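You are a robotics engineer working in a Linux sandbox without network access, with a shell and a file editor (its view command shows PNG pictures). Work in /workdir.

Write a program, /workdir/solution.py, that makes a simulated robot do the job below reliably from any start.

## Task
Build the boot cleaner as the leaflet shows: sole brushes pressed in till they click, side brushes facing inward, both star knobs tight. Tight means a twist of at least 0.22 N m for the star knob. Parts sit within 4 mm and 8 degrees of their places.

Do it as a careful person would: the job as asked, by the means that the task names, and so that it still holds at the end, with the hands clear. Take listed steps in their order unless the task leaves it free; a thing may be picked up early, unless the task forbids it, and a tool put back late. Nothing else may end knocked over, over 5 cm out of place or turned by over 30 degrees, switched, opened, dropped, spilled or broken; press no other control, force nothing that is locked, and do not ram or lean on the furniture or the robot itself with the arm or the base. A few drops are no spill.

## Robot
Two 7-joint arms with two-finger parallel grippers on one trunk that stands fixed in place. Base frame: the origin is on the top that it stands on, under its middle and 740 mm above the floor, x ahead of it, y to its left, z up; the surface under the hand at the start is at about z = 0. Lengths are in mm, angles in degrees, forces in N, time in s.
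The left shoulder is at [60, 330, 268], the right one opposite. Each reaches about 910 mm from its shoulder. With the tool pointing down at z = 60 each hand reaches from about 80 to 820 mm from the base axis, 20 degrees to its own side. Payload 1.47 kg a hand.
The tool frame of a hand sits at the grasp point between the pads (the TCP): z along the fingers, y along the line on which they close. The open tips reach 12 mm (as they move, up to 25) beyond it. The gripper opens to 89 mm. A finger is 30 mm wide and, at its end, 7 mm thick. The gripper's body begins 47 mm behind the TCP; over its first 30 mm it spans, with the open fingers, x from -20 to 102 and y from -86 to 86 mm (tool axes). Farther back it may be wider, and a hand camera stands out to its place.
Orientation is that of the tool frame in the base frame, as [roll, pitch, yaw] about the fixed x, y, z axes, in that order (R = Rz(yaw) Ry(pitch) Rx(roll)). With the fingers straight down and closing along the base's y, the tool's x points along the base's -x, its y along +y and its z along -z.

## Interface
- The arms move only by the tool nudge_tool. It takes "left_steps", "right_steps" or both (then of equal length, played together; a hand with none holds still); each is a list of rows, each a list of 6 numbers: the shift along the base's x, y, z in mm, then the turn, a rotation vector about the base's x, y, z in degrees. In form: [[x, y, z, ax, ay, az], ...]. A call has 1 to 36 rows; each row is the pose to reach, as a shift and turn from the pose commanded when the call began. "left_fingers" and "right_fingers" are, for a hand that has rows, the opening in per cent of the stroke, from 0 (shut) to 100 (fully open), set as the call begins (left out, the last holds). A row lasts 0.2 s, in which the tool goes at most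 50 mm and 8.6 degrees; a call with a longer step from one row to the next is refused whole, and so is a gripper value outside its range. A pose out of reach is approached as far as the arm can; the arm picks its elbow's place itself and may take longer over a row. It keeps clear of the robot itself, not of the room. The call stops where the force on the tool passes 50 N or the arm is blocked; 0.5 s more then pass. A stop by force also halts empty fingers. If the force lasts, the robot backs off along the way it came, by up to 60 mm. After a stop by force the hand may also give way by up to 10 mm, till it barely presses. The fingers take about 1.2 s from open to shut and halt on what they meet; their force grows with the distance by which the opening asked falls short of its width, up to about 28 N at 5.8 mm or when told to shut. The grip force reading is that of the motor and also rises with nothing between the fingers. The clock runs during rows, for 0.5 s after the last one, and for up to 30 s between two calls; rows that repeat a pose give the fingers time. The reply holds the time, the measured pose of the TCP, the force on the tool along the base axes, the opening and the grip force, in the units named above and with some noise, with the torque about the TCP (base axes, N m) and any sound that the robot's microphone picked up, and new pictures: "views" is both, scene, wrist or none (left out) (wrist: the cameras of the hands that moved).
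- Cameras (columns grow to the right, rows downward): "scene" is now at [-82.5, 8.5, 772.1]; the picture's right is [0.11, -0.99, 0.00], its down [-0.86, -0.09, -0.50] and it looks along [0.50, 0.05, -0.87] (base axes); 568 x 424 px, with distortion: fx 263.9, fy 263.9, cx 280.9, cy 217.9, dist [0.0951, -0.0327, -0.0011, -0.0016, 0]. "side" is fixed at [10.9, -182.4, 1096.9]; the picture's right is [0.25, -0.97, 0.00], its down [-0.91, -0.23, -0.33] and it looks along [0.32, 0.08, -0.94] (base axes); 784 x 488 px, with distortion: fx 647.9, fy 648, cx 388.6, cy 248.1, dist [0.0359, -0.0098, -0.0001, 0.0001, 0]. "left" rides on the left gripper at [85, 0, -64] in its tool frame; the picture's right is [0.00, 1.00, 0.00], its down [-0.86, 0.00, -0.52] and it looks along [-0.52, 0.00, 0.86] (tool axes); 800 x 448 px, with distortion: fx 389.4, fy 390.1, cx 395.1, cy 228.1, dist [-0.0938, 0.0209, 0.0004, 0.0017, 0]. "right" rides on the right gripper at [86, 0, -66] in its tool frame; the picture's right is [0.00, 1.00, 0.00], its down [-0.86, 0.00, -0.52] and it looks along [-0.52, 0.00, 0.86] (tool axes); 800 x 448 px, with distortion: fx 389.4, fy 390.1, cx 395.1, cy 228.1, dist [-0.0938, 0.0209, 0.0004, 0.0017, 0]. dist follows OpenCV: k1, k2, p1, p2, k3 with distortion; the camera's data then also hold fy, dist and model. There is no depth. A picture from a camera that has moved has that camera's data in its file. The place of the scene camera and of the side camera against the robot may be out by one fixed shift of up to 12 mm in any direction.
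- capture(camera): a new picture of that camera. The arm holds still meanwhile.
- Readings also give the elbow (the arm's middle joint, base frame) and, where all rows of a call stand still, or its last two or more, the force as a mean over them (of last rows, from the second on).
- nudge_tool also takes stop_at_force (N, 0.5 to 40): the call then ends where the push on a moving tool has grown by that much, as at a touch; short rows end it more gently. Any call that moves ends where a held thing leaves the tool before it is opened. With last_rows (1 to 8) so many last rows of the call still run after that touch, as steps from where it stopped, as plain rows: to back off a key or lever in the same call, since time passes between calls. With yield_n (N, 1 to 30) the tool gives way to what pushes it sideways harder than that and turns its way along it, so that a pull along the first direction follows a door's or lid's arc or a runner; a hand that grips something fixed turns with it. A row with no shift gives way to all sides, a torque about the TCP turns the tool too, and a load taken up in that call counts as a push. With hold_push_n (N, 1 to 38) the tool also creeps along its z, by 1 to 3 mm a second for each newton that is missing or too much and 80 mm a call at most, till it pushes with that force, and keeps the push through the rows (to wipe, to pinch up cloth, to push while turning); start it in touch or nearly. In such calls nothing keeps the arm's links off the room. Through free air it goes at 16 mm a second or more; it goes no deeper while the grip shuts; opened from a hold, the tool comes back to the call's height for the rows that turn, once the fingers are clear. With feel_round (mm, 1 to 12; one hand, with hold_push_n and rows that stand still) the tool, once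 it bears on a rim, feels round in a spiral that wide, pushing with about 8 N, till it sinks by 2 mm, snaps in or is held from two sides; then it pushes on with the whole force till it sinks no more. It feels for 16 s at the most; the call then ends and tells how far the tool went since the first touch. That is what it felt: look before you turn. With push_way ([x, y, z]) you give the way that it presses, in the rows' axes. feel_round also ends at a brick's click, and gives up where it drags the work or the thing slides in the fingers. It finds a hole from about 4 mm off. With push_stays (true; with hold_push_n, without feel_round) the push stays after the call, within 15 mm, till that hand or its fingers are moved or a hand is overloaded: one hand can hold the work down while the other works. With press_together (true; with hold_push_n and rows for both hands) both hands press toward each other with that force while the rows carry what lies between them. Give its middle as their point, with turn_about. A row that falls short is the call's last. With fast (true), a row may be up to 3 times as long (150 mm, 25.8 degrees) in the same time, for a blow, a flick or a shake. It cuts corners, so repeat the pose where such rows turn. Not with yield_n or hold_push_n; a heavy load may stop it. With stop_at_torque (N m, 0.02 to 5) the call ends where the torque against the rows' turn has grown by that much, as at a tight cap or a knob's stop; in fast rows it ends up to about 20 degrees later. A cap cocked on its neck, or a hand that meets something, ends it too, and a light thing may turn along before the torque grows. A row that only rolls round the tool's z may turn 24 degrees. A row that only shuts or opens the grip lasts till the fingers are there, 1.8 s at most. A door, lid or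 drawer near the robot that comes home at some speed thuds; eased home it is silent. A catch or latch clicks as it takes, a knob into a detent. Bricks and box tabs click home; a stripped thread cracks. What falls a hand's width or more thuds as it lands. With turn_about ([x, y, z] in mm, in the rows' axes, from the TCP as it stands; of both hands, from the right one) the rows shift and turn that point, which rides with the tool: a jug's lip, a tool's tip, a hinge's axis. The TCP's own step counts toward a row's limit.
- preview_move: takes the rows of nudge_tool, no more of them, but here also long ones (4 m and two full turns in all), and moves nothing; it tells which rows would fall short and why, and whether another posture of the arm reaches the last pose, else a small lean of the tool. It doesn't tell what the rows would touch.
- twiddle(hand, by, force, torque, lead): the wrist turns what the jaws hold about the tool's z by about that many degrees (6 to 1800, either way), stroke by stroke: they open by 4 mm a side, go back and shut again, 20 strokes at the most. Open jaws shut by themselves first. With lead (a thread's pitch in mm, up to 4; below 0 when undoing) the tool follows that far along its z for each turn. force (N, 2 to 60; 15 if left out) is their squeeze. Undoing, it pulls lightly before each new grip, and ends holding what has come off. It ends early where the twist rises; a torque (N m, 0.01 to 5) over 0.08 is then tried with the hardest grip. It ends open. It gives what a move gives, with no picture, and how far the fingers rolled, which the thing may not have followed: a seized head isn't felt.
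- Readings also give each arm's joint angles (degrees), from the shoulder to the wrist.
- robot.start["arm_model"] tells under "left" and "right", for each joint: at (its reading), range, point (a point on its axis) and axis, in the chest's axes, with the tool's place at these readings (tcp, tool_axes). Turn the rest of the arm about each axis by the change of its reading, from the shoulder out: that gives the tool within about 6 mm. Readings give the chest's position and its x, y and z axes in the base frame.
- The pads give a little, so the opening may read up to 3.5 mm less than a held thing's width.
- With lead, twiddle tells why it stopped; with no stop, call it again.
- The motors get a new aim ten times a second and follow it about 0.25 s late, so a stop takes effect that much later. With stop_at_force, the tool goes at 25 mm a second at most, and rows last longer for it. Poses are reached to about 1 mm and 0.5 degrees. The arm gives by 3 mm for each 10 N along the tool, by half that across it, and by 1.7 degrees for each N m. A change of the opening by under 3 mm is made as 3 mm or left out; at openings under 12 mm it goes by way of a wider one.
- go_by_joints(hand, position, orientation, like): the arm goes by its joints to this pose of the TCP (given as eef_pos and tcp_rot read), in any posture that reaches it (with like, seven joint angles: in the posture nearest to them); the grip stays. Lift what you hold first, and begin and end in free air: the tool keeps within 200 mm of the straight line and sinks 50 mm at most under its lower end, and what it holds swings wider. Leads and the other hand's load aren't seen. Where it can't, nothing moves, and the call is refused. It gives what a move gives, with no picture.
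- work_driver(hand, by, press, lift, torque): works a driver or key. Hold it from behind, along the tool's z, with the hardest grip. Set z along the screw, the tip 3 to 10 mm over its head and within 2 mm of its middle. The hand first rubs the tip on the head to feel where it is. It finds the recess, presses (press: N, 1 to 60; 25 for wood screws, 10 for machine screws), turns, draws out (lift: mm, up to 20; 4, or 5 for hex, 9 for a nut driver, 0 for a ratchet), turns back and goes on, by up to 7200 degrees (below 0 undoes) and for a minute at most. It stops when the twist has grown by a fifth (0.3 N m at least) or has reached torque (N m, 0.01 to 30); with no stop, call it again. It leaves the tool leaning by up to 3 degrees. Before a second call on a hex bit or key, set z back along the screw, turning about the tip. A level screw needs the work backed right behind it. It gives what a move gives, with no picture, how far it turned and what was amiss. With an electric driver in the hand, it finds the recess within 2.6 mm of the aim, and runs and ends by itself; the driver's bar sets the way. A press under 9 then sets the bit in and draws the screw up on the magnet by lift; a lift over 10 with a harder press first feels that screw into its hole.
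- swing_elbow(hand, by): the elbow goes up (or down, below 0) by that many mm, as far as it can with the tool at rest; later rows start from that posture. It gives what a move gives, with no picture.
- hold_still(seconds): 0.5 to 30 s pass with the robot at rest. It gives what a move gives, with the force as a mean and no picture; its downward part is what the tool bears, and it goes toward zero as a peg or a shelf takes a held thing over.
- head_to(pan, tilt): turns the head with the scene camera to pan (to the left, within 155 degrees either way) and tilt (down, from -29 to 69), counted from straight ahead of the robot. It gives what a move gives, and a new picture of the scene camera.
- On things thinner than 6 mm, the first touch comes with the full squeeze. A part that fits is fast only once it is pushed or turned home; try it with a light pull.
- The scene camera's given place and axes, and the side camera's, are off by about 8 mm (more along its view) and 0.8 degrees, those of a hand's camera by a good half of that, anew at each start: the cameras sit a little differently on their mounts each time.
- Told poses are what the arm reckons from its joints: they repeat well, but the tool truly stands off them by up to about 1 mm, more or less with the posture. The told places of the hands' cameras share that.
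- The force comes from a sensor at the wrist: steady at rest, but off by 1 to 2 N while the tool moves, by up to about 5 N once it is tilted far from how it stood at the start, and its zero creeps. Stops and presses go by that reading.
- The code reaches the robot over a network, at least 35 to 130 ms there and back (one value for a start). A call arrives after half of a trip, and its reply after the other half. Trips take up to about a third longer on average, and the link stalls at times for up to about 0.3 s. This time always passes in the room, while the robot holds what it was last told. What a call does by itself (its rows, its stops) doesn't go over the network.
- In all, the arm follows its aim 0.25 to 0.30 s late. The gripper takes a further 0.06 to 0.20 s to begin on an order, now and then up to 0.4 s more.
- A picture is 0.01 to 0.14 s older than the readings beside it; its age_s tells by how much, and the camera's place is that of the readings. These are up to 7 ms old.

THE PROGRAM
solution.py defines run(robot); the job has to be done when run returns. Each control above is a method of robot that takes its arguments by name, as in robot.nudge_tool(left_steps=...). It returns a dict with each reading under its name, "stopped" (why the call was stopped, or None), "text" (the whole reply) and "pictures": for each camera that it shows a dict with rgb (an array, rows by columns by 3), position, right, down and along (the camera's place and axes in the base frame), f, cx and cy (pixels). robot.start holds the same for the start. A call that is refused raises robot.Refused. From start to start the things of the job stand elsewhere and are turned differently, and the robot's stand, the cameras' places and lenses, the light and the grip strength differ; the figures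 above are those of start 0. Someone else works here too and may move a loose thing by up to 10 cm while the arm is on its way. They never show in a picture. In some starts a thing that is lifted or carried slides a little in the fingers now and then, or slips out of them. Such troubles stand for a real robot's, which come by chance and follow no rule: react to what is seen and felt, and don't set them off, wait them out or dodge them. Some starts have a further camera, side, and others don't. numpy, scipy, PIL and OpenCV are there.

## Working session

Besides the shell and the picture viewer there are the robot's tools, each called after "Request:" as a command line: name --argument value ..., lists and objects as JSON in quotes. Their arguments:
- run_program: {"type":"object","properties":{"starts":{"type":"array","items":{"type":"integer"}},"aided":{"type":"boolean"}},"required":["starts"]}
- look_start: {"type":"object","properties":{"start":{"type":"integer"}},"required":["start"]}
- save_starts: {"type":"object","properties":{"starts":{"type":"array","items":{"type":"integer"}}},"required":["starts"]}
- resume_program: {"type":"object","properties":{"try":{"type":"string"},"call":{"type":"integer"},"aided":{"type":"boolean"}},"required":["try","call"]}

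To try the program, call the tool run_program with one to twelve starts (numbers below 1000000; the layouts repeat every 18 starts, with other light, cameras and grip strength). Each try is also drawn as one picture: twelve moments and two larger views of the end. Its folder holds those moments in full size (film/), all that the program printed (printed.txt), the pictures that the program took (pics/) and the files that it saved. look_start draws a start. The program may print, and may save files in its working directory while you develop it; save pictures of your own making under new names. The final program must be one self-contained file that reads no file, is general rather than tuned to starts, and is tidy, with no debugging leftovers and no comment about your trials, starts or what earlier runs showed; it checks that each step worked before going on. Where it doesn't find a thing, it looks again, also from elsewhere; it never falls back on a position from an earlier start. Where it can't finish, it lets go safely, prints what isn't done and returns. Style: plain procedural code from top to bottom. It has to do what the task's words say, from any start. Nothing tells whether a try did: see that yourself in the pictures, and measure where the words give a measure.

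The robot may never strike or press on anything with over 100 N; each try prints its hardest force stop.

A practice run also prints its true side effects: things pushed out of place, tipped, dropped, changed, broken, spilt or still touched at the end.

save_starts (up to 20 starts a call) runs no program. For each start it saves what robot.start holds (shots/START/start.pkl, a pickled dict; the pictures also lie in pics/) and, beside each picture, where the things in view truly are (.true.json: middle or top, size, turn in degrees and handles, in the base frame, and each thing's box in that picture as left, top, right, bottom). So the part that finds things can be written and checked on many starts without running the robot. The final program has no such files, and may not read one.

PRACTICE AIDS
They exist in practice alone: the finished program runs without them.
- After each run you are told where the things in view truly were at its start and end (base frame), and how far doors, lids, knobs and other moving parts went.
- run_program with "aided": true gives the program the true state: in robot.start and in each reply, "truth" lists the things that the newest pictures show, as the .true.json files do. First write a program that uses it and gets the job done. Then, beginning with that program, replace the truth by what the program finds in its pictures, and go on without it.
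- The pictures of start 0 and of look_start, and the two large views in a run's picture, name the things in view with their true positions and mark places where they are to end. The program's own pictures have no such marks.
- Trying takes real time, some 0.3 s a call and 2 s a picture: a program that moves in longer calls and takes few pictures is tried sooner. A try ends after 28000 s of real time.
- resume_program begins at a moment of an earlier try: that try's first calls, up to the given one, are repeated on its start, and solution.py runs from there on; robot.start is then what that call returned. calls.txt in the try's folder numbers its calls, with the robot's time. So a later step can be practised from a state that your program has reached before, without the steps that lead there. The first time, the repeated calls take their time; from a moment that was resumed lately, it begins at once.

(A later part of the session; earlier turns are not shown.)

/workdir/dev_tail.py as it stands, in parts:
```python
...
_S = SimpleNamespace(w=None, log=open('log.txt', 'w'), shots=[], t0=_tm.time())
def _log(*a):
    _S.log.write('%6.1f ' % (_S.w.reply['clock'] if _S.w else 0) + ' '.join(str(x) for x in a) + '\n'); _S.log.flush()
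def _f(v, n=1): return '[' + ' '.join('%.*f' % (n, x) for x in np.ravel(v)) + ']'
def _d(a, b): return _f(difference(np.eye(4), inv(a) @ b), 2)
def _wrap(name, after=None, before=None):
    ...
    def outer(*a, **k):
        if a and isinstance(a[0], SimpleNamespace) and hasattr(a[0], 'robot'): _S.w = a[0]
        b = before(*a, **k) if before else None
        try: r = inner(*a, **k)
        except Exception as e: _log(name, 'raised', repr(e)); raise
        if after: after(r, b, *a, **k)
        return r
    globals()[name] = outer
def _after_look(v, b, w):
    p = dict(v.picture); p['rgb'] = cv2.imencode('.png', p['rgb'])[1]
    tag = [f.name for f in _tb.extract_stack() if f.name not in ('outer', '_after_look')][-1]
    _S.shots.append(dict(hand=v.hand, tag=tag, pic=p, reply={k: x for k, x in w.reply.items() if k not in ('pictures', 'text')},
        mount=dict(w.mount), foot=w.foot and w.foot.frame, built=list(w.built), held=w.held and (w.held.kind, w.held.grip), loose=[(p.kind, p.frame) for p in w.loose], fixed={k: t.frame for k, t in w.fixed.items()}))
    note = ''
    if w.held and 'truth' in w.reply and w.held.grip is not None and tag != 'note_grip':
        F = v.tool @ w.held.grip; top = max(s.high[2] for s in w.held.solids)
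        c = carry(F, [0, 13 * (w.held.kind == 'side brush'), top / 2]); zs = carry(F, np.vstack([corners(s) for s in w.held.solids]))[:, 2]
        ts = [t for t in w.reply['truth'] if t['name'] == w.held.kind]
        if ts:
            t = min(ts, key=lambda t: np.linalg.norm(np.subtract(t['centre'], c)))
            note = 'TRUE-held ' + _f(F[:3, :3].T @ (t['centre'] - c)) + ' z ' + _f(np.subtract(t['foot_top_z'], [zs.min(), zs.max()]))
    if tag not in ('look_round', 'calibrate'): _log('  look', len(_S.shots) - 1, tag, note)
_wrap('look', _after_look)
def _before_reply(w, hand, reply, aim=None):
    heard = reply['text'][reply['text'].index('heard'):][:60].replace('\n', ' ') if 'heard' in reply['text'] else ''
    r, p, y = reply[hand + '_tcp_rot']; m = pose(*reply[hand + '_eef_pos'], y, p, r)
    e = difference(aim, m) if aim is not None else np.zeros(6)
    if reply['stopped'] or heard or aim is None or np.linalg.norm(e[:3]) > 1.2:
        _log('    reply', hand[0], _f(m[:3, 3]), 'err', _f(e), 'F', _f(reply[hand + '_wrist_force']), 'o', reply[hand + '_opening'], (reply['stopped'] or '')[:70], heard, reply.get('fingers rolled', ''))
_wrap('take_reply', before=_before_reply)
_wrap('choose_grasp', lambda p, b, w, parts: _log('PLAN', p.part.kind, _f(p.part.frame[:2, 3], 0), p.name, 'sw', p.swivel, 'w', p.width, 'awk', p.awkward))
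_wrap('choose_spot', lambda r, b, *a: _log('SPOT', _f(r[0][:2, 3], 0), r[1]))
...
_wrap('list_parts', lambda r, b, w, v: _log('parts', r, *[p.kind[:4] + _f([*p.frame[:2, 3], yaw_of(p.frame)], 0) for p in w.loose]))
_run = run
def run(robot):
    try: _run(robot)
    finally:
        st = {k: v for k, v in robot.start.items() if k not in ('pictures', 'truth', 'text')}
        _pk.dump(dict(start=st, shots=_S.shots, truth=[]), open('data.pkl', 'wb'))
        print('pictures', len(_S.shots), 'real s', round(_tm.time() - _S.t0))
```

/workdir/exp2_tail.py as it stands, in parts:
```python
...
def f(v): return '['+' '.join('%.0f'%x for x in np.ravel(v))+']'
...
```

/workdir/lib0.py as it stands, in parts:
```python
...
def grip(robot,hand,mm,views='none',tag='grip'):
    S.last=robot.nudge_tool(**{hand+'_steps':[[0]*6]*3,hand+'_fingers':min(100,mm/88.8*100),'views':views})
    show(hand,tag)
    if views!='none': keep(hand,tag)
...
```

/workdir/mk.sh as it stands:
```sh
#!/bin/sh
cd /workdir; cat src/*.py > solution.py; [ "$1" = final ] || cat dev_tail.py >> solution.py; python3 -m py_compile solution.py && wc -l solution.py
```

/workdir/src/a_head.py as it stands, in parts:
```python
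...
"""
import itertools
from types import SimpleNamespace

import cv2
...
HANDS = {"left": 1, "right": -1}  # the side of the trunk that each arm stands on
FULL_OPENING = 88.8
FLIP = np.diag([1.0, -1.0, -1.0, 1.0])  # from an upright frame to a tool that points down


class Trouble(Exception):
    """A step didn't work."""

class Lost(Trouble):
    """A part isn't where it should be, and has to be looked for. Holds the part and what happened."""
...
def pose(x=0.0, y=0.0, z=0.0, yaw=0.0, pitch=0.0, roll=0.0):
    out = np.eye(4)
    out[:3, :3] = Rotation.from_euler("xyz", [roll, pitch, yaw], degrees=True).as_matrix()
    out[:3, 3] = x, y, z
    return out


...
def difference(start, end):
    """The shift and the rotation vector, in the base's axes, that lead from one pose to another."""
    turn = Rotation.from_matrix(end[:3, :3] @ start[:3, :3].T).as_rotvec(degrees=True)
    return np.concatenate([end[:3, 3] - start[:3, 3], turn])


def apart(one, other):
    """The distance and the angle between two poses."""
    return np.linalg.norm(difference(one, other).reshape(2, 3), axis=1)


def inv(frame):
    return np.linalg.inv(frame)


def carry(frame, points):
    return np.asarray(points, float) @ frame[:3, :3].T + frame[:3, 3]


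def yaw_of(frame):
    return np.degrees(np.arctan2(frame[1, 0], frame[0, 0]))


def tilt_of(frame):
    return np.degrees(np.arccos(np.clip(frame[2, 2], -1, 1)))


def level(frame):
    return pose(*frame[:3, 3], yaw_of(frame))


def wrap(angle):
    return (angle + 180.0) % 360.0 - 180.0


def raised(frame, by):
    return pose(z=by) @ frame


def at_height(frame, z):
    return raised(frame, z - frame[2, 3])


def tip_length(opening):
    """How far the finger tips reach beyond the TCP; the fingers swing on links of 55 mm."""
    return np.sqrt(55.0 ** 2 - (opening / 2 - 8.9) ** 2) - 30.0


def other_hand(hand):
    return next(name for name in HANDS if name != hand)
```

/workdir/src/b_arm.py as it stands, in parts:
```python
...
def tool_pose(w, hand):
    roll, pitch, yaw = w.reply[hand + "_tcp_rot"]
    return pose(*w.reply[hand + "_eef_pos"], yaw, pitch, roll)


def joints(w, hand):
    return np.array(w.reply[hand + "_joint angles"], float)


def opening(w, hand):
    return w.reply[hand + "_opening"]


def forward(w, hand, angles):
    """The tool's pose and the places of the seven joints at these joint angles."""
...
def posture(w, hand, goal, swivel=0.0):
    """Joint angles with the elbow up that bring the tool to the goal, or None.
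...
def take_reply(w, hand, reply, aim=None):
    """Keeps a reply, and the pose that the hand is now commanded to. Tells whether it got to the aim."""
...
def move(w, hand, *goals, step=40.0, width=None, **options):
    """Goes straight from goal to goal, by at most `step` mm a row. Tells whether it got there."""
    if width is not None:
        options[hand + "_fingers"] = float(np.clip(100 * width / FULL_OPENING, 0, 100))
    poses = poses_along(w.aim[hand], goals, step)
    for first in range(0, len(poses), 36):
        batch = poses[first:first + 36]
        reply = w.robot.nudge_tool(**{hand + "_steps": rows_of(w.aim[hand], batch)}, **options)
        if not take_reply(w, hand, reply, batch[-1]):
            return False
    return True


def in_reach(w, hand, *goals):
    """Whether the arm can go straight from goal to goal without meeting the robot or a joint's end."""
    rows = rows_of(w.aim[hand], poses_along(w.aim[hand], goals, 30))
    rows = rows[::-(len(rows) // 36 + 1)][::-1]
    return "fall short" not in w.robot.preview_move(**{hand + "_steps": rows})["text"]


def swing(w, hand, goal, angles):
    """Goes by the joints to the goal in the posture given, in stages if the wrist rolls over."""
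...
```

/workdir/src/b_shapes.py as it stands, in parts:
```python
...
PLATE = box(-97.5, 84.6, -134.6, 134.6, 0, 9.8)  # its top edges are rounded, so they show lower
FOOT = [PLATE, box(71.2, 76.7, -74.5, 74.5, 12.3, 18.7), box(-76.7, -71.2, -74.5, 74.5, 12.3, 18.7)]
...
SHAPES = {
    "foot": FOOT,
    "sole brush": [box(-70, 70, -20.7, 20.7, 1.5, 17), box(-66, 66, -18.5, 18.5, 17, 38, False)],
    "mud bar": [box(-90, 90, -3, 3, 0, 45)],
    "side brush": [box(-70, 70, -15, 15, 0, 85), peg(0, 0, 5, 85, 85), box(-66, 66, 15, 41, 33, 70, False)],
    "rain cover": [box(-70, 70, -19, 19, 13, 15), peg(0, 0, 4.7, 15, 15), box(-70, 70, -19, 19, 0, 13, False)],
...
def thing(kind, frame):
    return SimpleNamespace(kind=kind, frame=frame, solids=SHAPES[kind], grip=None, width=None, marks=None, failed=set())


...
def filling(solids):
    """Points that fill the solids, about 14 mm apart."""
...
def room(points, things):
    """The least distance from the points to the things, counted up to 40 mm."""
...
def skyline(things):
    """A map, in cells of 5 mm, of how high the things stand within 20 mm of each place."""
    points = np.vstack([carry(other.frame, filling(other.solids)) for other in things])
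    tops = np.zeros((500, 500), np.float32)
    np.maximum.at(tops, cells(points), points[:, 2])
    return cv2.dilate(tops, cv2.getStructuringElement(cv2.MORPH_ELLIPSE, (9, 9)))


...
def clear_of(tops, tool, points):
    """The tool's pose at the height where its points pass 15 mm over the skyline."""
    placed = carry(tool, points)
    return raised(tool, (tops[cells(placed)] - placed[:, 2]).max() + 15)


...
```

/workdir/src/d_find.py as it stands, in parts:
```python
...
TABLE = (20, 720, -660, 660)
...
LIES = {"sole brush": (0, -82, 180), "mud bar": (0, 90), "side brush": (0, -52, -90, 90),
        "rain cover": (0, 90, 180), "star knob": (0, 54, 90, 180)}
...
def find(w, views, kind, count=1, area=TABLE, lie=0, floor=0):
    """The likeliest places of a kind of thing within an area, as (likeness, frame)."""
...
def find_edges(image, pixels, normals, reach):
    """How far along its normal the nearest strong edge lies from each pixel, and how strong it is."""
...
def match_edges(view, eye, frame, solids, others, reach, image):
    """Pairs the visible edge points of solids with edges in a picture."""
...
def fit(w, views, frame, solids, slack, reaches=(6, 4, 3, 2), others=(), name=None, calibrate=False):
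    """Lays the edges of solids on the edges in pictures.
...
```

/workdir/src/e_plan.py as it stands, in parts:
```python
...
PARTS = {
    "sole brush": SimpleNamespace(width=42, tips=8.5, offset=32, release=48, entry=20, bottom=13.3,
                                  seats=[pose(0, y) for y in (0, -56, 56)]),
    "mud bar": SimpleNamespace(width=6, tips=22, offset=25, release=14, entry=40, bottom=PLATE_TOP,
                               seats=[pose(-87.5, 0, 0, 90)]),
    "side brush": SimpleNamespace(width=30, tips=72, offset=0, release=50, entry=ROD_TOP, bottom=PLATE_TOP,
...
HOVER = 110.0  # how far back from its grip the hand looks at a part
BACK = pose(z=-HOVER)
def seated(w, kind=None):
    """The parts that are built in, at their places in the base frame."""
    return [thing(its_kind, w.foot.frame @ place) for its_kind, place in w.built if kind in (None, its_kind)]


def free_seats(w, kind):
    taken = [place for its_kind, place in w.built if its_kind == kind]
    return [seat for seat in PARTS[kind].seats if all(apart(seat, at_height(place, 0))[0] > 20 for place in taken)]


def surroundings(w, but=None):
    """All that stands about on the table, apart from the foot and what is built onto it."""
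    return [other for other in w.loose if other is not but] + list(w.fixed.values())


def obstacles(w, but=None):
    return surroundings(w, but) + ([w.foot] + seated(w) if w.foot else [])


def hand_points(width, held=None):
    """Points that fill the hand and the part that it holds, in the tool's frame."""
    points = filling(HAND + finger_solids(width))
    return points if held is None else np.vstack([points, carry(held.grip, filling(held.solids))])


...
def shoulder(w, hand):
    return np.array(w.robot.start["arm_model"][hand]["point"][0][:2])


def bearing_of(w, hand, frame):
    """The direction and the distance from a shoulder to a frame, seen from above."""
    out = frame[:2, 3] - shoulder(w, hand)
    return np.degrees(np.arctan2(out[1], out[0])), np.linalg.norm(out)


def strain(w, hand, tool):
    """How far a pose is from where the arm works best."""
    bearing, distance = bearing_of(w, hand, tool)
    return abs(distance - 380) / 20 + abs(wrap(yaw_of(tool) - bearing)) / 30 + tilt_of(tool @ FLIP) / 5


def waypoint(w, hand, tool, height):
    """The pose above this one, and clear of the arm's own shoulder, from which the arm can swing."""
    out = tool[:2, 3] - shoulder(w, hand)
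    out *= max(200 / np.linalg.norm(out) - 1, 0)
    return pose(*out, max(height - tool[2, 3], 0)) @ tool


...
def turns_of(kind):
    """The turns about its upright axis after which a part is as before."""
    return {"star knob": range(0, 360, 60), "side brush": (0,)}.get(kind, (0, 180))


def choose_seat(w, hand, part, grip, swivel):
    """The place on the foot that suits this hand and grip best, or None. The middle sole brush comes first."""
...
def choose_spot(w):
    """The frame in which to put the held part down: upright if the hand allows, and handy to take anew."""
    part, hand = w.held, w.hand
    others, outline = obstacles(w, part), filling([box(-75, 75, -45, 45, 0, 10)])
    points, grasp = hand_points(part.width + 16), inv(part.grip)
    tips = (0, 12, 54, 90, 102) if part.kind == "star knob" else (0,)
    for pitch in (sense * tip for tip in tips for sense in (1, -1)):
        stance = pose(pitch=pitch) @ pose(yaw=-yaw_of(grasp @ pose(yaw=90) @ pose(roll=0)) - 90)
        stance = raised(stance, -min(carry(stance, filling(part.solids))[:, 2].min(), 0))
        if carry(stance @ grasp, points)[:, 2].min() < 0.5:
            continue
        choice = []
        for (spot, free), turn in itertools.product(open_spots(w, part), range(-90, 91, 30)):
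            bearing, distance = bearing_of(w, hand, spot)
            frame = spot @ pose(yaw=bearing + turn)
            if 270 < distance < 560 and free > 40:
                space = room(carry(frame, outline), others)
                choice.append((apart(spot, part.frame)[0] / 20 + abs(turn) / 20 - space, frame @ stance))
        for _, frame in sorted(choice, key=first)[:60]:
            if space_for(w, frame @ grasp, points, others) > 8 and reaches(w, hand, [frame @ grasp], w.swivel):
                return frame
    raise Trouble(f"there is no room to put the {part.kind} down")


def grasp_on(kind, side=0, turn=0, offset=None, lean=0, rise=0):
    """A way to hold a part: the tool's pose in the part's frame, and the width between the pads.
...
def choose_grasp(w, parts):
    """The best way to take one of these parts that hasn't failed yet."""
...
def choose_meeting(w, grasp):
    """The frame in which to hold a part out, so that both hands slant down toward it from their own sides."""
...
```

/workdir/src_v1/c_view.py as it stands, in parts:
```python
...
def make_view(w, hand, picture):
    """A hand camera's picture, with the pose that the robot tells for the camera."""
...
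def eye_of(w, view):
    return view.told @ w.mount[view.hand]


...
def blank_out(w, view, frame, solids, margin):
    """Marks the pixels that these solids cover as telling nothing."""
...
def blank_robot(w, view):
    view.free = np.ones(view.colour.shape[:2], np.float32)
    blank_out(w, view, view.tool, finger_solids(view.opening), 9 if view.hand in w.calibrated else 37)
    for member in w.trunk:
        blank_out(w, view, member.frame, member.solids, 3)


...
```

```bash
cd /workdir; python3 - <<'E'
p='src/e_plan.py'; s=open(p).read()
s=s.replace("stance = pose(pitch=pitch) @ pose(yaw=-yaw_of(grasp @ pose(yaw=90) @ pose(roll=0)) - 90)","stance = pose(pitch=pitch) @ pose(yaw=-np.degrees(np.arctan2(grasp[0, 1], -grasp[1, 1])))")
open(p,'w').write(s)
p='src/a_head.py'; s=open(p).read()
s=s.replace("import itertools\n","import itertools\nfrom operator import itemgetter\n").replace("points down\n\n\nclass","points down\nfirst = itemgetter(0)\n\n\nclass")
open(p,'w').write(s)
p='src/b_arm.py'; s=open(p).read()
s=s.replace("""    for first in range(0, len(poses), 36):
        batch = poses[first:first + 36]
""","""    for start in range(0, len(poses), 36):
        batch = poses[start:start + 36]
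""")
open(p,'w').write(s)
E
cat > src/f_see.py <<'E'

# ---------------------------------------------------------------- getting about

def travel(w, hand, goal, swivel=0.0, width=None):
    """Rises, swings over by the joints and comes down to the goal. Tells whether it got there."""
    held = w.held if hand == w.hand else None
    points, others = hand_points(max(opening(w, hand), width or 0), held), obstacles(w, held) + w.trunk
    hang = points[:, 2].max()
    for floor in (140, 220, 300):
        start, end = (waypoint(w, hand, tool, floor + hang) for tool in (w.aim[hand], goal))
        angles = posture(w, hand, end, swivel)
        if angles is None:
            continue
        if width is not None or apart(start, w.aim[hand])[0] > 3:
            move(w, hand, start, width=width)
        path = (forward(w, hand, between)[0] for between in np.linspace(joints(w, hand), angles, 16))
        if min(room(carry(tool, points), others) for tool in path) < (15 if floor < 300 else 0):
            continue
        if swing(w, hand, end, angles) and in_reach(w, hand, goal):
            return apart(end, goal)[0] < 1 or move(w, hand, goal, step=30)
    return False


def haul(w, goal):
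    """Carries the held part to the goal, no higher than the things on the way ask for. Tells whether it got there."""
    hand, start = w.hand, w.aim[w.hand]
    ends = [posture(w, hand, tool, w.swivel) for tool in (start, goal)]
    if all(angles is not None for angles in ends):
        coarse = [forward(w, hand, angles)[0] for angles in np.linspace(*ends, 9)]
        count = int(max(sum(map(apart, coarse, coarse[1:])) / [22, 7.5])) + 2
        direct = [forward(w, hand, angles)[0] for angles in np.linspace(*ends, count)]
        aside = np.cross(goal[:3, 3] - start[:3, 3], [0, 0, 1])
        aside /= max(np.linalg.norm(aside), 200)
        tops, points, paths = skyline(obstacles(w, w.held)), hand_points(w.held.width, w.held), []
        for bulge in (0, 50, -50, 100, -100, 150, -150):
            bows = bulge * np.sin(np.linspace(0, np.pi, count))
            path = [clear_of(tops, pose(*aside * bow) @ tool, points) for tool, bow in zip(direct, bows)]
            heights = np.array([tool[2, 3] for tool in path] + [goal[2, 3]])
            heights = np.maximum(heights[:-1], np.maximum(heights[1:], np.roll(heights[:-1], 1) * (bows != 0)))
            path = [at_height(tool, z) for tool, z in zip(path, heights)]
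            if min(room(carry(tool @ w.held.grip, filling(w.held.solids)), w.trunk) for tool in path) > 5:
                paths.append((heights.mean() + abs(bulge) / 10, path))
        for _, path in sorted(paths, key=first):
            if in_reach(w, hand, *path, goal):
                return move(w, hand, *path, step=36) and move(w, hand, goal, step=15)
    return travel(w, hand, goal, w.swivel)


def park(w, hand):
    """Brings a hand to its own side, out of the other's way. Tells whether it is there."""
    side = HANDS[hand]
    goal = pose(260, 700 * side, 380, 60 * side) @ FLIP
    return apart(w.aim[hand], goal)[0] < 20 or travel(w, hand, goal)


def use(w, hand):
    """Makes this the hand that works, and parks the other one."""
    w.hand = hand
    if not park(w, other_hand(hand)):
        raise Trouble(f"the {other_hand(hand)} hand can't get out of the way")


# ---------------------------------------------------------------- looking

FLAT = (10, 10, 0, 0, 0, 10)  # the slack of a thing that stands on something known
FREE = (10, 10, 10, 10, 10, 10)
SURVEYS = (  # x, y, yaw and pitch of the left hand; the right hand mirrors them
    ((380, 470, -90, 28), (500, 380, 0, 28), (330, 260, 90, 28), (250, 130, 0, 20), (480, 60, -90, 28)),
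    ((260, 560, 60, 24), (520, 480, -60, 28), (560, 200, 70, 30), (280, 340, -20, 14), (330, 40, -70, 24)),
)


def look(w):
    w.reply = {**w.reply, **w.robot.capture(camera=w.hand)}
    return make_view(w, w.hand, w.reply["pictures"][w.hand])


def look_from(w, hand, goals):
    """A picture from each of these poses that the hand gets to, with its fingers shut."""
    use(w, hand)
    return [look(w) for goal in goals if travel(w, hand, goal, width=0 if opening(w, hand) > 1 else None)]


def look_round(w, places):
    """Pictures of the table from above, by both hands."""
    views = []
    for hand in (w.hand, other_hand(w.hand)):
        side = HANDS[hand]
        views += look_from(w, hand, [pose(x, y * side, 390, yaw * side) @ FLIP @ pose(pitch=pitch)
                                     for x, y, yaw, pitch in places])
    return views


def look_about(w, frame):
    """Pictures of a place on the table from several sides."""
    views, place = [], at_height(level(frame), 0)
    for hand in sorted(HANDS, key=lambda name: strain(w, name, pose(*place[:2, 3]) @ FLIP) + 5 * (name != w.hand)):
        bearing, distance = bearing_of(w, hand, place)
        middle = pose(*place[:2, 3], 220, bearing) @ pose(max(260 - distance, 0))
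        views += look_from(w, hand, [middle @ pose(yaw=turn) @ pose(out) @ FLIP @ pose(pitch=pitch)
                                     for turn, out, pitch in ((-80, 40, 5), (0, -60, 25), (0, 40, 5), (80, 40, 5))])
        if len(views) > 2:
            break
    return views


def best_fit(w, views, starts, solids, slack, reaches=(6, 4, 3, 2), others=()):
    return max((fit(w, views, start, solids, slack, reaches, others) for start in starts), key=itemgetter(1))


def settle(w, views, kind, frame, others=()):
    """Fits a part that lies as the frame tells, from about where it is."""
    nudges = {"star knob": [pose(yaw=turn) for turn in (-20, 0, 20)],
              "sole brush": [pose(x, yaw=turn) for x in (-4, 0, 4) for turn in (-2, 2)]}.get(kind, [pose()])
    return best_fit(w, views, [frame @ nudge for nudge in nudges], SHAPES[kind], FLAT, (8, 5, 3, 2), others)


def calibrate(w, hand, views):
    """Looks at the foot from several sides, and fits its place together with the camera's seat on the hand."""
    views += look_from(w, hand, [pose(*w.foot.frame[:2, 3], height, yaw * HANDS[hand]) @ FLIP @ pose(pitch=10)
                                 for height, yaw in ((290, -130), (190, -130), (190, -40), (190, 50), (290, 80))])
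    own = [view for view in views if view.hand == hand]
    frame, _ = fit(w, own, w.foot.frame, [PLATE], FLAT, (30, 15, 8, 5), name="green", calibrate=True)
    frame, _ = best_fit(w, own, [frame, frame @ pose(-13, yaw=180)], FOOT, FLAT, (4, 3))
    w.foot.frame, share = fit(w, own, frame, FOOT, FLAT, (4, 3, 2, 2), calibrate=True)
    if share < 0.55:
        raise Trouble(f"the {hand} hand's pictures of the foot don't agree")
    w.calibrated.add(hand)
    for view in own:
        blank_robot(w, view)


def list_parts(w, views):
    """Finds the parts as they are laid out. Tells whether none is missing."""
    for view in views if "leaflet" in w.fixed else ():
        blank_out(w, view, w.fixed["leaflet"].frame, SHAPES["leaflet"], 3)
    w.loose = []
    for kind, data in PARTS.items():
        in_rest = kind == "mud bar"
        for likeness, frame in find(w, views, "rest" if in_rest else kind, len(data.seats)):
            if likeness > 0.45:
                w.loose.append(thing(kind, settle(w, views, kind, raised(frame, 6 * in_rest))[0]))
                if in_rest:
                    w.fixed["rest"] = thing("rest", at_height(w.loose[-1].frame, 0))
    return len(w.loose) == sum(len(data.seats) for data in PARTS.values())


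def survey(w):
    """Finds the foot, the leaflet and the loose parts; looks again from elsewhere while any is missing."""
    views = []
    for places in SURVEYS:
        views += look_round(w, places)
        likeness, frame = find(w, views, "leaflet")[0]
        if likeness > 0.45:
            w.fixed["leaflet"] = thing("leaflet", frame)
        if w.foot is None:
            likeness, frame = find(w, views, "foot")[0]
            if likeness < 0.6:
                continue
            w.foot = thing("foot", frame)
            for hand in (w.hand, other_hand(w.hand)):
                calibrate(w, hand, views)
        if list_parts(w, views):
            return
    if w.foot is None:
        raise Trouble("the foot isn't to be seen")


def around(frame, by):
    x, y = frame[:2, 3]
    return x - by, x + by, y - by, y + by


def is_known(w, kind, frame, but=None):
    """Whether another part of the kind is known to be at this frame."""
    return any(other is not but and other.kind == kind and np.linalg.norm((other.frame - frame)[:2, 3]) < 20
               for other in w.loose + seated(w))


def identify(w, views, kind, area):
    """The frame of a part that has gone astray in an area, however it lies; or None."""
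    others, found = obstacles(w), []
    for lie, floor in itertools.product(LIES[kind], (0, 20)):
        for likeness, frame in find(w, views, kind, 3, area, lie, floor):
            if likeness > 0.3 and not is_known(w, kind, frame):
                frame, _ = settle(w, views, kind, frame, others)
                frame, share = fit(w, views, frame, SHAPES[kind], FREE, (6, 4, 3, 2, 2), others)
                found.append((share + likeness / 2, frame))
    score, frame = max(found, key=first, default=(0, None))
    return frame if score > 0.7 else None


def search(w, kind, last):
    """Looks for a missing part, first where it last was and then all over the table."""
    frame = None if last is None else identify(w, look_about(w, last), kind, around(last, 170))
    for places in SURVEYS:
        if frame is None:
            rough = identify(w, look_round(w, places), kind, TABLE)
            frame = None if rough is None else identify(w, look_about(w, rough), kind, around(rough, 60))
    if frame is None:
        raise Trouble(f"a {kind} isn't to be found")
    w.loose.append(thing(kind, frame))


def see_part(w, part):
    """Finds a part again in a picture from above it, and notes where it is now. Tells whether it is there."""
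    view, kind = look(w), part.kind
    frame, share = settle(w, [view], kind, part.frame, obstacles(w, part))
    if tilt_of(part.frame) < 3:
        found = [frame for likeness, frame in find(w, [view], kind, 3, around(part.frame, 130), 0, part.frame[2, 3])
                 if likeness > 0.5 and not is_known(w, kind, frame, part)]
        nearest = min(found, key=lambda frame: apart(frame, part.frame)[0], default=None)
        if nearest is not None:
            again = settle(w, [view], kind, nearest, obstacles(w, part))
            frame, share = again if apart(nearest, frame)[0] > 8 or again[1] > share else (frame, share)
    if share < 0.4:
        return False
    part.frame = min((frame @ pose(yaw=turn) for turn in turns_of(kind)), key=lambda frame: apart(frame, part.frame)[1])
    return True


def note_grip(w, part, grasp):
    """Measures how a part sits between the pads, which have squared it up, and notes its edges in the picture."""
    view = look(w)
    frame = at_height(view.tool @ inv(grasp.tool), part.frame[2, 3])
    starts = [pose(*view.tool[:3, 0] * [x, x, 0]) @ frame for x in (0, -3, 3, -6, 6)]
    slack = (3, 3, 0, 0, 0, 10) if part.kind == "star knob" else (3, 1, 0, 0, 0, 0)
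    frame, _ = best_fit(w, [view], starts, part.solids, slack)
    part.marks = match_edges(view, eye_of(w, view), frame, part.solids, (), 3, view.colour)[1:3]
    part.grip, part.width = inv(view.tool) @ frame, opening(w, w.hand)


def grip_holds(w, view):
    """Whether the held part's edges, along and across it, still show where they were when it was taken."""
    pixels, normals = w.held.marks
    offsets = find_edges(view.colour, pixels, normals, 6)[0] if len(pixels) else np.zeros(0)
    across = abs(normals[:, 1]) > 0.7
    return all(np.median(abs(group)) < 2.5 for group in (offsets[across], offsets[~across]) if len(group) > 2)


def see_foot(w, view):
    """Measures the foot's place, past what is held and what is built onto it. Tells whether it was there."""
    if w.held:
        blank_out(w, view, view.tool @ w.held.grip, w.held.solids, 15)
    frame, share = fit(w, [view], w.foot.frame, FOOT, (5, 5, 0.5, 0, 0, 3), (9, 6, 4, 3, 2),
                       seated(w) + surroundings(w, w.held))
    if share > 0.45:
        w.foot.frame = frame
    return share > 0.45


def see_seated(w, part, place):
    """Whether a picture shows the part in its place on the foot."""
    view, frame = look(w), w.foot.frame @ place
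    starts = [frame @ pose(yaw=turn) for turn in ((-20, 0, 20) if part.kind == "star knob" else (0,))]
    found, share = best_fit(w, [view], starts, part.solids, (3, 3, 2, 0, 0, 10), (8, 5, 3, 2), obstacles(w, part))
    return share > 0.4 and apart(found, frame)[0] < 3.5

E
cat > src/g_steps.py <<'E'

# ---------------------------------------------------------------- the steps

SEARCH = [pose()] * 2 + [pose(radius * np.cos(angle), radius * np.sin(angle), 0, 0.6 * np.cos(3 * angle))
                         for radius, count in ((1.1, 6), (2.2, 10)) for angle in np.arange(count) * 2 * np.pi / count]


def set_fingers(w, width):
    move(w, w.hand, w.aim[w.hand], width=width)


def close_on(w, part, grasp, width):
    """Goes in along the fingers, looks whether the part is between them, and grips. Tells whether it is held."""
    hand, tool = w.hand, part.frame @ grasp.tool
    depth = tip_length(width) - carry(inv(tool), filling(part.solids))[:, 2].min()
    near = tool @ pose(z=-min(depth + 12, HOVER))
    if not (in_reach(w, hand, near, tool) and move(w, hand, near, step=20)):
        return False
    if move(w, hand, tool, step=5, stop_at_force=5):
        frame, share = settle(w, [look(w)], part.kind, part.frame)
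        if share > 0.35 and apart(frame, part.frame)[0] < 7:
            set_fingers(w, 0)
            if abs(opening(w, hand) - grasp.width) < 3.5:
                note_grip(w, part, grasp)
                return True
            set_fingers(w, width)
    move(w, hand, tool @ BACK, step=20)
    return False


def take(w, plan):
    """Looks at a part from above and grips it. Tells whether the hand now holds it."""
    part, grasp, expected = plan.part, plan.grasp, plan.part.frame
    use(w, plan.hand)
    if travel(w, w.hand, expected @ grasp.tool @ BACK, plan.swivel, plan.width):
        if not see_part(w, part):
            raise Lost(part, "isn't where it was")
        if part.kind == "mud bar" and "rest" in w.fixed and apart(expected, w.fixed["rest"].frame)[0] < 10:
            w.fixed["rest"].frame = at_height(part.frame, 0)
        if part.kind == "star knob" and tilt_of(expected) < 20:
            grasp.tool = pose(yaw=yaw_of(expected) - yaw_of(part.frame)) @ grasp.tool
        if np.any(apart(expected @ pose(z=10), part.frame @ pose(z=10)) > [12, 35 if part.kind == "star knob" else 8]):
            part.failed.clear()
            return False
        if close_on(w, part, grasp, plan.width):
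            w.held, w.swivel = part, plan.swivel
            return True
    part.failed.add(plan.name)
    return False


def let_go(w, width, back):
    """Opens the fingers and draws them back along their length."""
    w.held = None
    set_fingers(w, min(width, FULL_OPENING))
    move(w, w.hand, w.aim[w.hand] @ pose(z=-back), step=20)


def put_down(w):
    """Sets the held part down on a free spot of the table."""
    part, frame = w.held, choose_spot(w)
    tool = frame @ inv(part.grip)
    if not haul(w, raised(tool, 25)):
        raise Trouble(f"the {part.kind} can't be brought to a free spot")
    move(w, w.hand, raised(tool, -3), step=3, stop_at_force=6)
    part.frame = frame
    part.failed.clear()
    let_go(w, part.width + 16, HOVER)
    if tilt_of(frame) > 3:
        raise Lost(part, "has yet to be turned up")


def hand_over(w, side):
    """Passes the held part to the other hand, which takes it a quarter turn nearer to its top. Tells that side."""
    part, giver = w.held, w.hand
    side -= 90 * np.sign(side)
    grasp = grasp_on(part.kind, side, 180 * (part.grip[0, 0] > 0), max(PARTS[part.kind].offset, 25))
    frame, width = choose_meeting(w, grasp), min(grasp.width + 30, FULL_OPENING)
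    if not haul(w, frame @ inv(part.grip)):
        raise Trouble(f"the {part.kind} can't be held out to the other hand")
    taker, before = other_hand(giver), part.width
    if not travel(w, taker, part.frame @ grasp.tool @ BACK, width=width):
        raise Trouble(f"the {taker} hand doesn't get to the {part.kind}")
    w.hand, w.held = taker, None
    if not close_on(w, part, grasp, width):
        w.hand, w.held = giver, part
        raise Trouble(f"the {taker} hand can't take the {part.kind} over")
    w.hand = giver
    let_go(w, before + 20, HOVER)
    w.held, w.swivel = part, 0
    use(w, taker)
    return side


def underside(w):
    """The height of the held part over the foot's underside."""
    return (inv(w.foot.frame) @ tool_pose(w, w.hand) @ w.held.grip)[2, 3]


def lower_into(w, place):
    """Lowers the held part into its place on the foot, by sight and touch. Tells whether it went in."""
    part, data = w.held, PARTS[w.held.kind]

    def tool_at(height, shift):
        return w.foot.frame @ at_height(place, height) @ shift @ inv(part.grip)

    for number, shift in enumerate(SEARCH):
        if number % 4 < 2:
            view = look(w)
            if not grip_holds(w, view):
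                return False
            see_foot(w, view)
        move(w, w.hand, tool_at(min(data.entry + 4, underside(w)), shift), step=6)
        for height, step, force in ((data.entry - 6, 1.5, 4), (data.bottom + 10, 5, 10), (data.bottom - 4, 1.5, 7)):
            if height < underside(w) and not move(w, w.hand, tool_at(height, shift), step=step, stop_at_force=force):
                break
        if underside(w) < data.bottom + min(4, (data.entry - data.bottom) / 2):
            return True
        move(w, w.hand, raised(w.aim[w.hand], 5), step=5)
    return False


def press_home(w, place):
    """Presses on a sole brush's bristles with the shut fingers. Tells whether it clicked."""
    turn = 180 * (abs(wrap(yaw_of(w.aim[w.hand]) - yaw_of(w.foot.frame @ place))) > 90)
    for along, force in ((0, 26), (0, 38), (35, 38), (-35, 38)):
        if w.clicked:
            break
        touch = w.foot.frame @ place @ pose(along, 0, 38 + tip_length(0), turn) @ FLIP
        move(w, w.hand, raised(touch, 14), step=8, width=0)
        move(w, w.hand, raised(touch, -8), step=3, stop_at_force=4)
        take_reply(w, w.hand, w.robot.nudge_tool(**{w.hand + "_steps": [[0] * 6] * 8}, hold_push_n=force))
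        move(w, w.hand, raised(w.aim[w.hand], 30), step=10)
    return w.clicked


def tighten(w):
    """Screws the held knob down its rod till the twist rises. Tells whether it did."""
    start, w.held = tool_pose(w, w.hand), None
    for _ in range(6):
        take_reply(w, w.hand, w.robot.twiddle(hand=w.hand, by=1800, lead=1.25, torque=0.4))
        if w.reply["stopped"]:
            break
    return "torque" in (w.reply["stopped"] or "") and start[2, 3] - tool_pose(w, w.hand)[2, 3] > 4


def build_in(w):
    """Carries the held part to a free seat and fits it there. If that fails, it stays in the hand."""
    part, data = w.held, PARTS[w.held.kind]
    place = choose_seat(w, w.hand, part, part.grip, w.swivel)
    if place is None or not haul(w, w.foot.frame @ at_height(place, max(data.entry, 45) + 18) @ inv(part.grip)):
        return
    w.clicked = False
    if not lower_into(w, place):
        return
    fast = part.kind != "star knob" or tighten(w)
    let_go(w, data.release, 50)
    if part.kind == "star knob":
        place = at_height(place, 100)
    if part.kind == "sole brush":
        fast = press_home(w, place)
    if not see_seated(w, part, place) and not fast:
        raise Lost(part, "isn't in its seat")
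    w.loose = [other for other in w.loose if other is not part]
    w.built.append((part.kind, place))
    if not fast:
        w.faults.append(f"a {part.kind} is in its place but isn't fast")


def fetch(w, kind):
    """Takes a part of the kind, those that lie on the foot first, and builds it in if the grip allows."""
    parts = [part for part in w.loose if part.kind == kind]
    plan = choose_grasp(w, [part for part in parts if room(carry(part.frame, filling(part.solids)), [w.foot]) < 5] or parts)
    if take(w, plan):
        side = plan.grasp.side
        while side:
            side = hand_over(w, side)
        if plan.direct or (plan.grasp.side and kind == "mud bar"):
            build_in(w)


def note_loss(w, part):
    """Keeps a part that still hangs in the fingers in hand; strikes any other off the known parts."""
    if w.held:
        w.held = None
        set_fingers(w, 0)
        if opening(w, w.hand) > 4:
            w.held, part.width, part.grip = part, opening(w, w.hand), pose(z=10) @ part.grip
            return
    w.loose = [other for other in w.loose if other is not part]
    w.last_seen = part.frame


def build(w, kind):
    """Builds in all parts of a kind, whatever becomes of them on the way."""
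    for _ in range(14 * len(PARTS[kind].seats)):
        if not free_seats(w, kind):
            return
        try:
            if w.held:
                put_down(w)
            elif sum(part.kind == kind for part in w.loose) < len(free_seats(w, kind)):
                search(w, kind, w.last_seen)
            else:
                fetch(w, kind)
        except Lost as lost:
            print(f"The {kind} {lost.args[1]}.")
            note_loss(w, lost.args[0])
    raise Trouble(f"a {kind} won't go into its place")


def run(robot):
    w = SimpleNamespace(robot=robot, reply=robot.start, hand="left", swivel=0, held=None, clicked=False, foot=None,
                        loose=[], built=[], fixed={}, faults=[], last_seen=None, calibrated=set(),
                        mount={hand: np.eye(4) for hand in HANDS})
    w.aim = {hand: tool_pose(w, hand) for hand in HANDS}
    w.trunk = [thing("head's post", pose())] + [thing("arm's base", pose(*shoulder(w, hand))) for hand in HANDS]
    try:
        for hand in HANDS:
            move(w, hand, at_height(w.aim[hand], 400))
        survey(w)
        for kind in PARTS:
            build(w, kind)
    except Trouble as trouble:
        print("Not finished:", trouble)
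    print(w.faults)
    w.held = None
    for hand in HANDS:
        park(w, hand)
E
python3 - <<'E'
p='dev_tail.py'; s=open(p).read()
a=s.index("_wrap('choose_grasp'"); b=s.index("_run = run")
s=s[:a]+'''_wrap('choose_grasp', lambda p, b, w, parts: _log('PLAN', p.part.kind, _f(p.part.frame[:3, 3], 0), 'tilt %.0f' % tilt_of(p.part.frame), p.name, 'w', p.width, 'side', p.grasp.side, 'direct' if p.direct else 'via'))
_wrap('choose_spot', lambda r, b, *a: _log('SPOT', _f(r[:2, 3], 0), '%.0f' % tilt_of(r)))
_wrap('choose_meeting', lambda r, b, *a: _log('MEET', _f(r[:3, 3], 0)))
_wrap('travel', lambda r, b, w, h, g, *a, **k: (r and not (w.held and h == w.hand)) or _log('  travel', r, h, _f(g[:3, 3], 0)))
_wrap('haul', lambda r, b, w, g: r or _log('  haul failed', _f(g[:3, 3], 0)))
_wrap('swing', lambda r, b, *a: r or _log('  swing refused'))
_wrap('in_reach', lambda r, b, w, h, *g: (r and len(g) < 3) or _log('  reach', r, h, _f(g[-1][:3, 3], 0), 'z', _f([x[2, 3] for x in g[::2]], 0)))
_wrap('close_on', lambda r, b, w, p, g, *a: _log(' close_on', r, _d(inv(g.tool), p.grip) if r else '', '%.2f' % _S.share))
_wrap('fit', lambda r, b, *a, **k: setattr(_S, 'share', r[1]))
_wrap('best_fit', lambda r, b, *a, **k: (setattr(_S, 'share', r[1]), setattr(_S, 'frame', r[0])))
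_wrap('see_part', lambda r, b, w, p: _log('  see_part', r, _d(b, p.frame), '%.2f' % _S.share), lambda w, p: p.frame)
def _gh(r, b, w, v):
    px, n = w.held.marks; o = find_edges(v.colour, px, n, 6)[0] if len(px) else np.zeros(0); a = abs(n[:, 1]) > 0.7
    _log('  grip_holds', r, *['%d:%.1f' % (len(g), np.median(abs(g)) if len(g) else 0) for g in (o[a], o[~a])])
_wrap('grip_holds', _gh)
_wrap('see_foot', lambda r, b, w, v: _log('  see_foot', r, _d(b, w.foot.frame), '%.2f' % _S.share), lambda w, v: w.foot.frame)
_wrap('see_seated', lambda r, b, w, p, pl: _log('  see_seated', r, _d(w.foot.frame @ pl, _S.frame), '%.2f' % _S.share))
_wrap('identify', lambda r, b, w, v, k, a: _log('  identify', k, len(v), None if r is None else _f([*r[:3, 3], yaw_of(r), tilt_of(r)], 0)))
_wrap('lower_into', lambda r, b, w, p: _log(' lower_into', r, '%.1f' % underside(w), _f(p[:2, 3], 0)))
_wrap('press_home', lambda r, b, *a: _log(' press_home', r))
_wrap('tighten', lambda r, b, *a: _log(' tighten', r))
_wrap('calibrate', lambda r, b, w, h, v: _log('calib', h, _d(np.eye(4), w.mount[h]), _f([*w.foot.frame[:2, 3], yaw_of(w.foot.frame)]), '%.2f' % _S.share))
_wrap('list_parts', lambda r, b, w, v: _log('parts', r, *[p.kind[:4] + _f([*p.frame[:2, 3], yaw_of(p.frame)], 0) for p in w.loose]))
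'''+s[b:]
s=s.replace("def _d(a, b): return _f(difference(np.eye(4), inv(a) @ b), 2)","def _d(a, b): return _f(difference(np.eye(4), inv(a) @ b), 1)")
s=s.replace("""    if reply['stopped'] or heard or aim is None or np.linalg.norm(e[:3]) > 1.2:
        _log('    reply', hand[0], _f(m[:3, 3]), 'err', _f(e), 'F', _f(reply[hand + '_wrist_force']), 'o', reply[hand + '_opening'], (reply['stopped'] or '')[:70], heard, reply.get('fingers rolled', ''))""",
"""    if reply['stopped'] or heard or aim is None or np.linalg.norm(e[:3]) > 2.5:
        st = (reply['stopped'] or ''); st = 'F' if 'force on the tool changed' in st else st[st.find(':') + 1:][:50]
        _log('    reply', hand[0], _f(m[:3, 3]), 'err', _f(e[:3], 0), 'F', _f(reply[hand + '_wrist_force'], 0), 'o', reply[hand + '_opening'], st, heard[:14], 'u %.1f' % (inv(w.foot.frame) @ m @ w.held.grip)[2, 3] if w.held and hand == w.hand else '')""")
s=s.replace("if tag not in ('look_round', 'calibrate'): _log('  look', len(_S.shots) - 1, tag, note)","if tag not in ('look_from', 'note_grip', 'close_on') or w.built and tag == 'look_from': _log('  look', len(_S.shots) - 1, tag, note)")
s=s.replace("if f.name not in ('outer', '_after_look')","if f.name not in ('outer', '_after_look', '<listcomp>')")
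s=s.replace("        except Exception as e: _log(name, 'raised', repr(e)); raise","        except Exception as e:\n            if not getattr(e, 'logged', 0): _log(name, 'RAISED', type(e).__name__, e.args[-1]); e.logged = 1\n            raise")
s=s.replace("print('pictures', len(_S.shots), 'real s', round(_tm.time() - _S.t0))","print('pictures', len(_S.shots), 'real s', round(_tm.time() - _S.t0), 'cpu', round(_tm.process_time()))")
open(p,'w').write(s)
E
./mk.sh; cat t9.py
```

```text
1401 solution.py
from lab import *
import time,sys
st=pickle.load(open('shots/0/start.pkl','rb')); L=pickle.load(open('my/layouts.pkl','rb'))
for i in map(int,sys.argv[1:]):
    w=SimpleNamespace(robot=SimpleNamespace(start=st),built=[],held=None,hand='left',trunk=[thing("head's post",pose())]+[thing("arm's base",pose(60,330*s)) for s in (-1,1)])
    w.loose=[thing(k,T) for k,T in L[i] if k in PARTS]; w.fixed={k:thing(k,T) for k,T in L[i] if k in('rest','leaflet')}; w.foot=[thing(k,T) for k,T in L[i] if k=='foot'][0]
    t=time.time(); out=[]
    for k in PARTS:
        for _ in range(6):
            if not free_seats(w,k): break
            try: p=choose_grasp(w,[q for q in w.loose if q.kind==k])
            except Trouble as e: out.append('FAIL '+k); w.built.append((k,free_seats(w,k)[0])); continue
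            w.hand=p.hand; w.held=p.part; p.part.grip=inv(p.grasp); tool=p.part.frame@p.grasp
            sp=room(carry(tool,hand_points(p.width)),surroundings(w,p.part)+[w.foot]+seated(w)); r=np.linalg.norm(tool[:2,3]-shoulder(w,p.hand))
            s=None if p.awkward else choose_seat(w,p.hand,p.part,p.part.grip)
            if s is None or sp<10 or p.swivel or s[1]: out.append('%s %s r%d sw%d sp%d%s'%(k[:4],p.hand[0],r,p.swivel,sp,' VIA lean%d'%np.degrees(np.arccos(-tool[2,2])) if s is None else ' seatsw'*bool(s[1])))
            if s is None: p.part.frame=choose_spot(w,p.hand,p.part)[0]
            else: w.loose=[q for q in w.loose if q is not p.part]; w.built.append((k,s[0]))
            w.held=None
    print(i,round(time.time()-t),'s',' | '.join(out))
```

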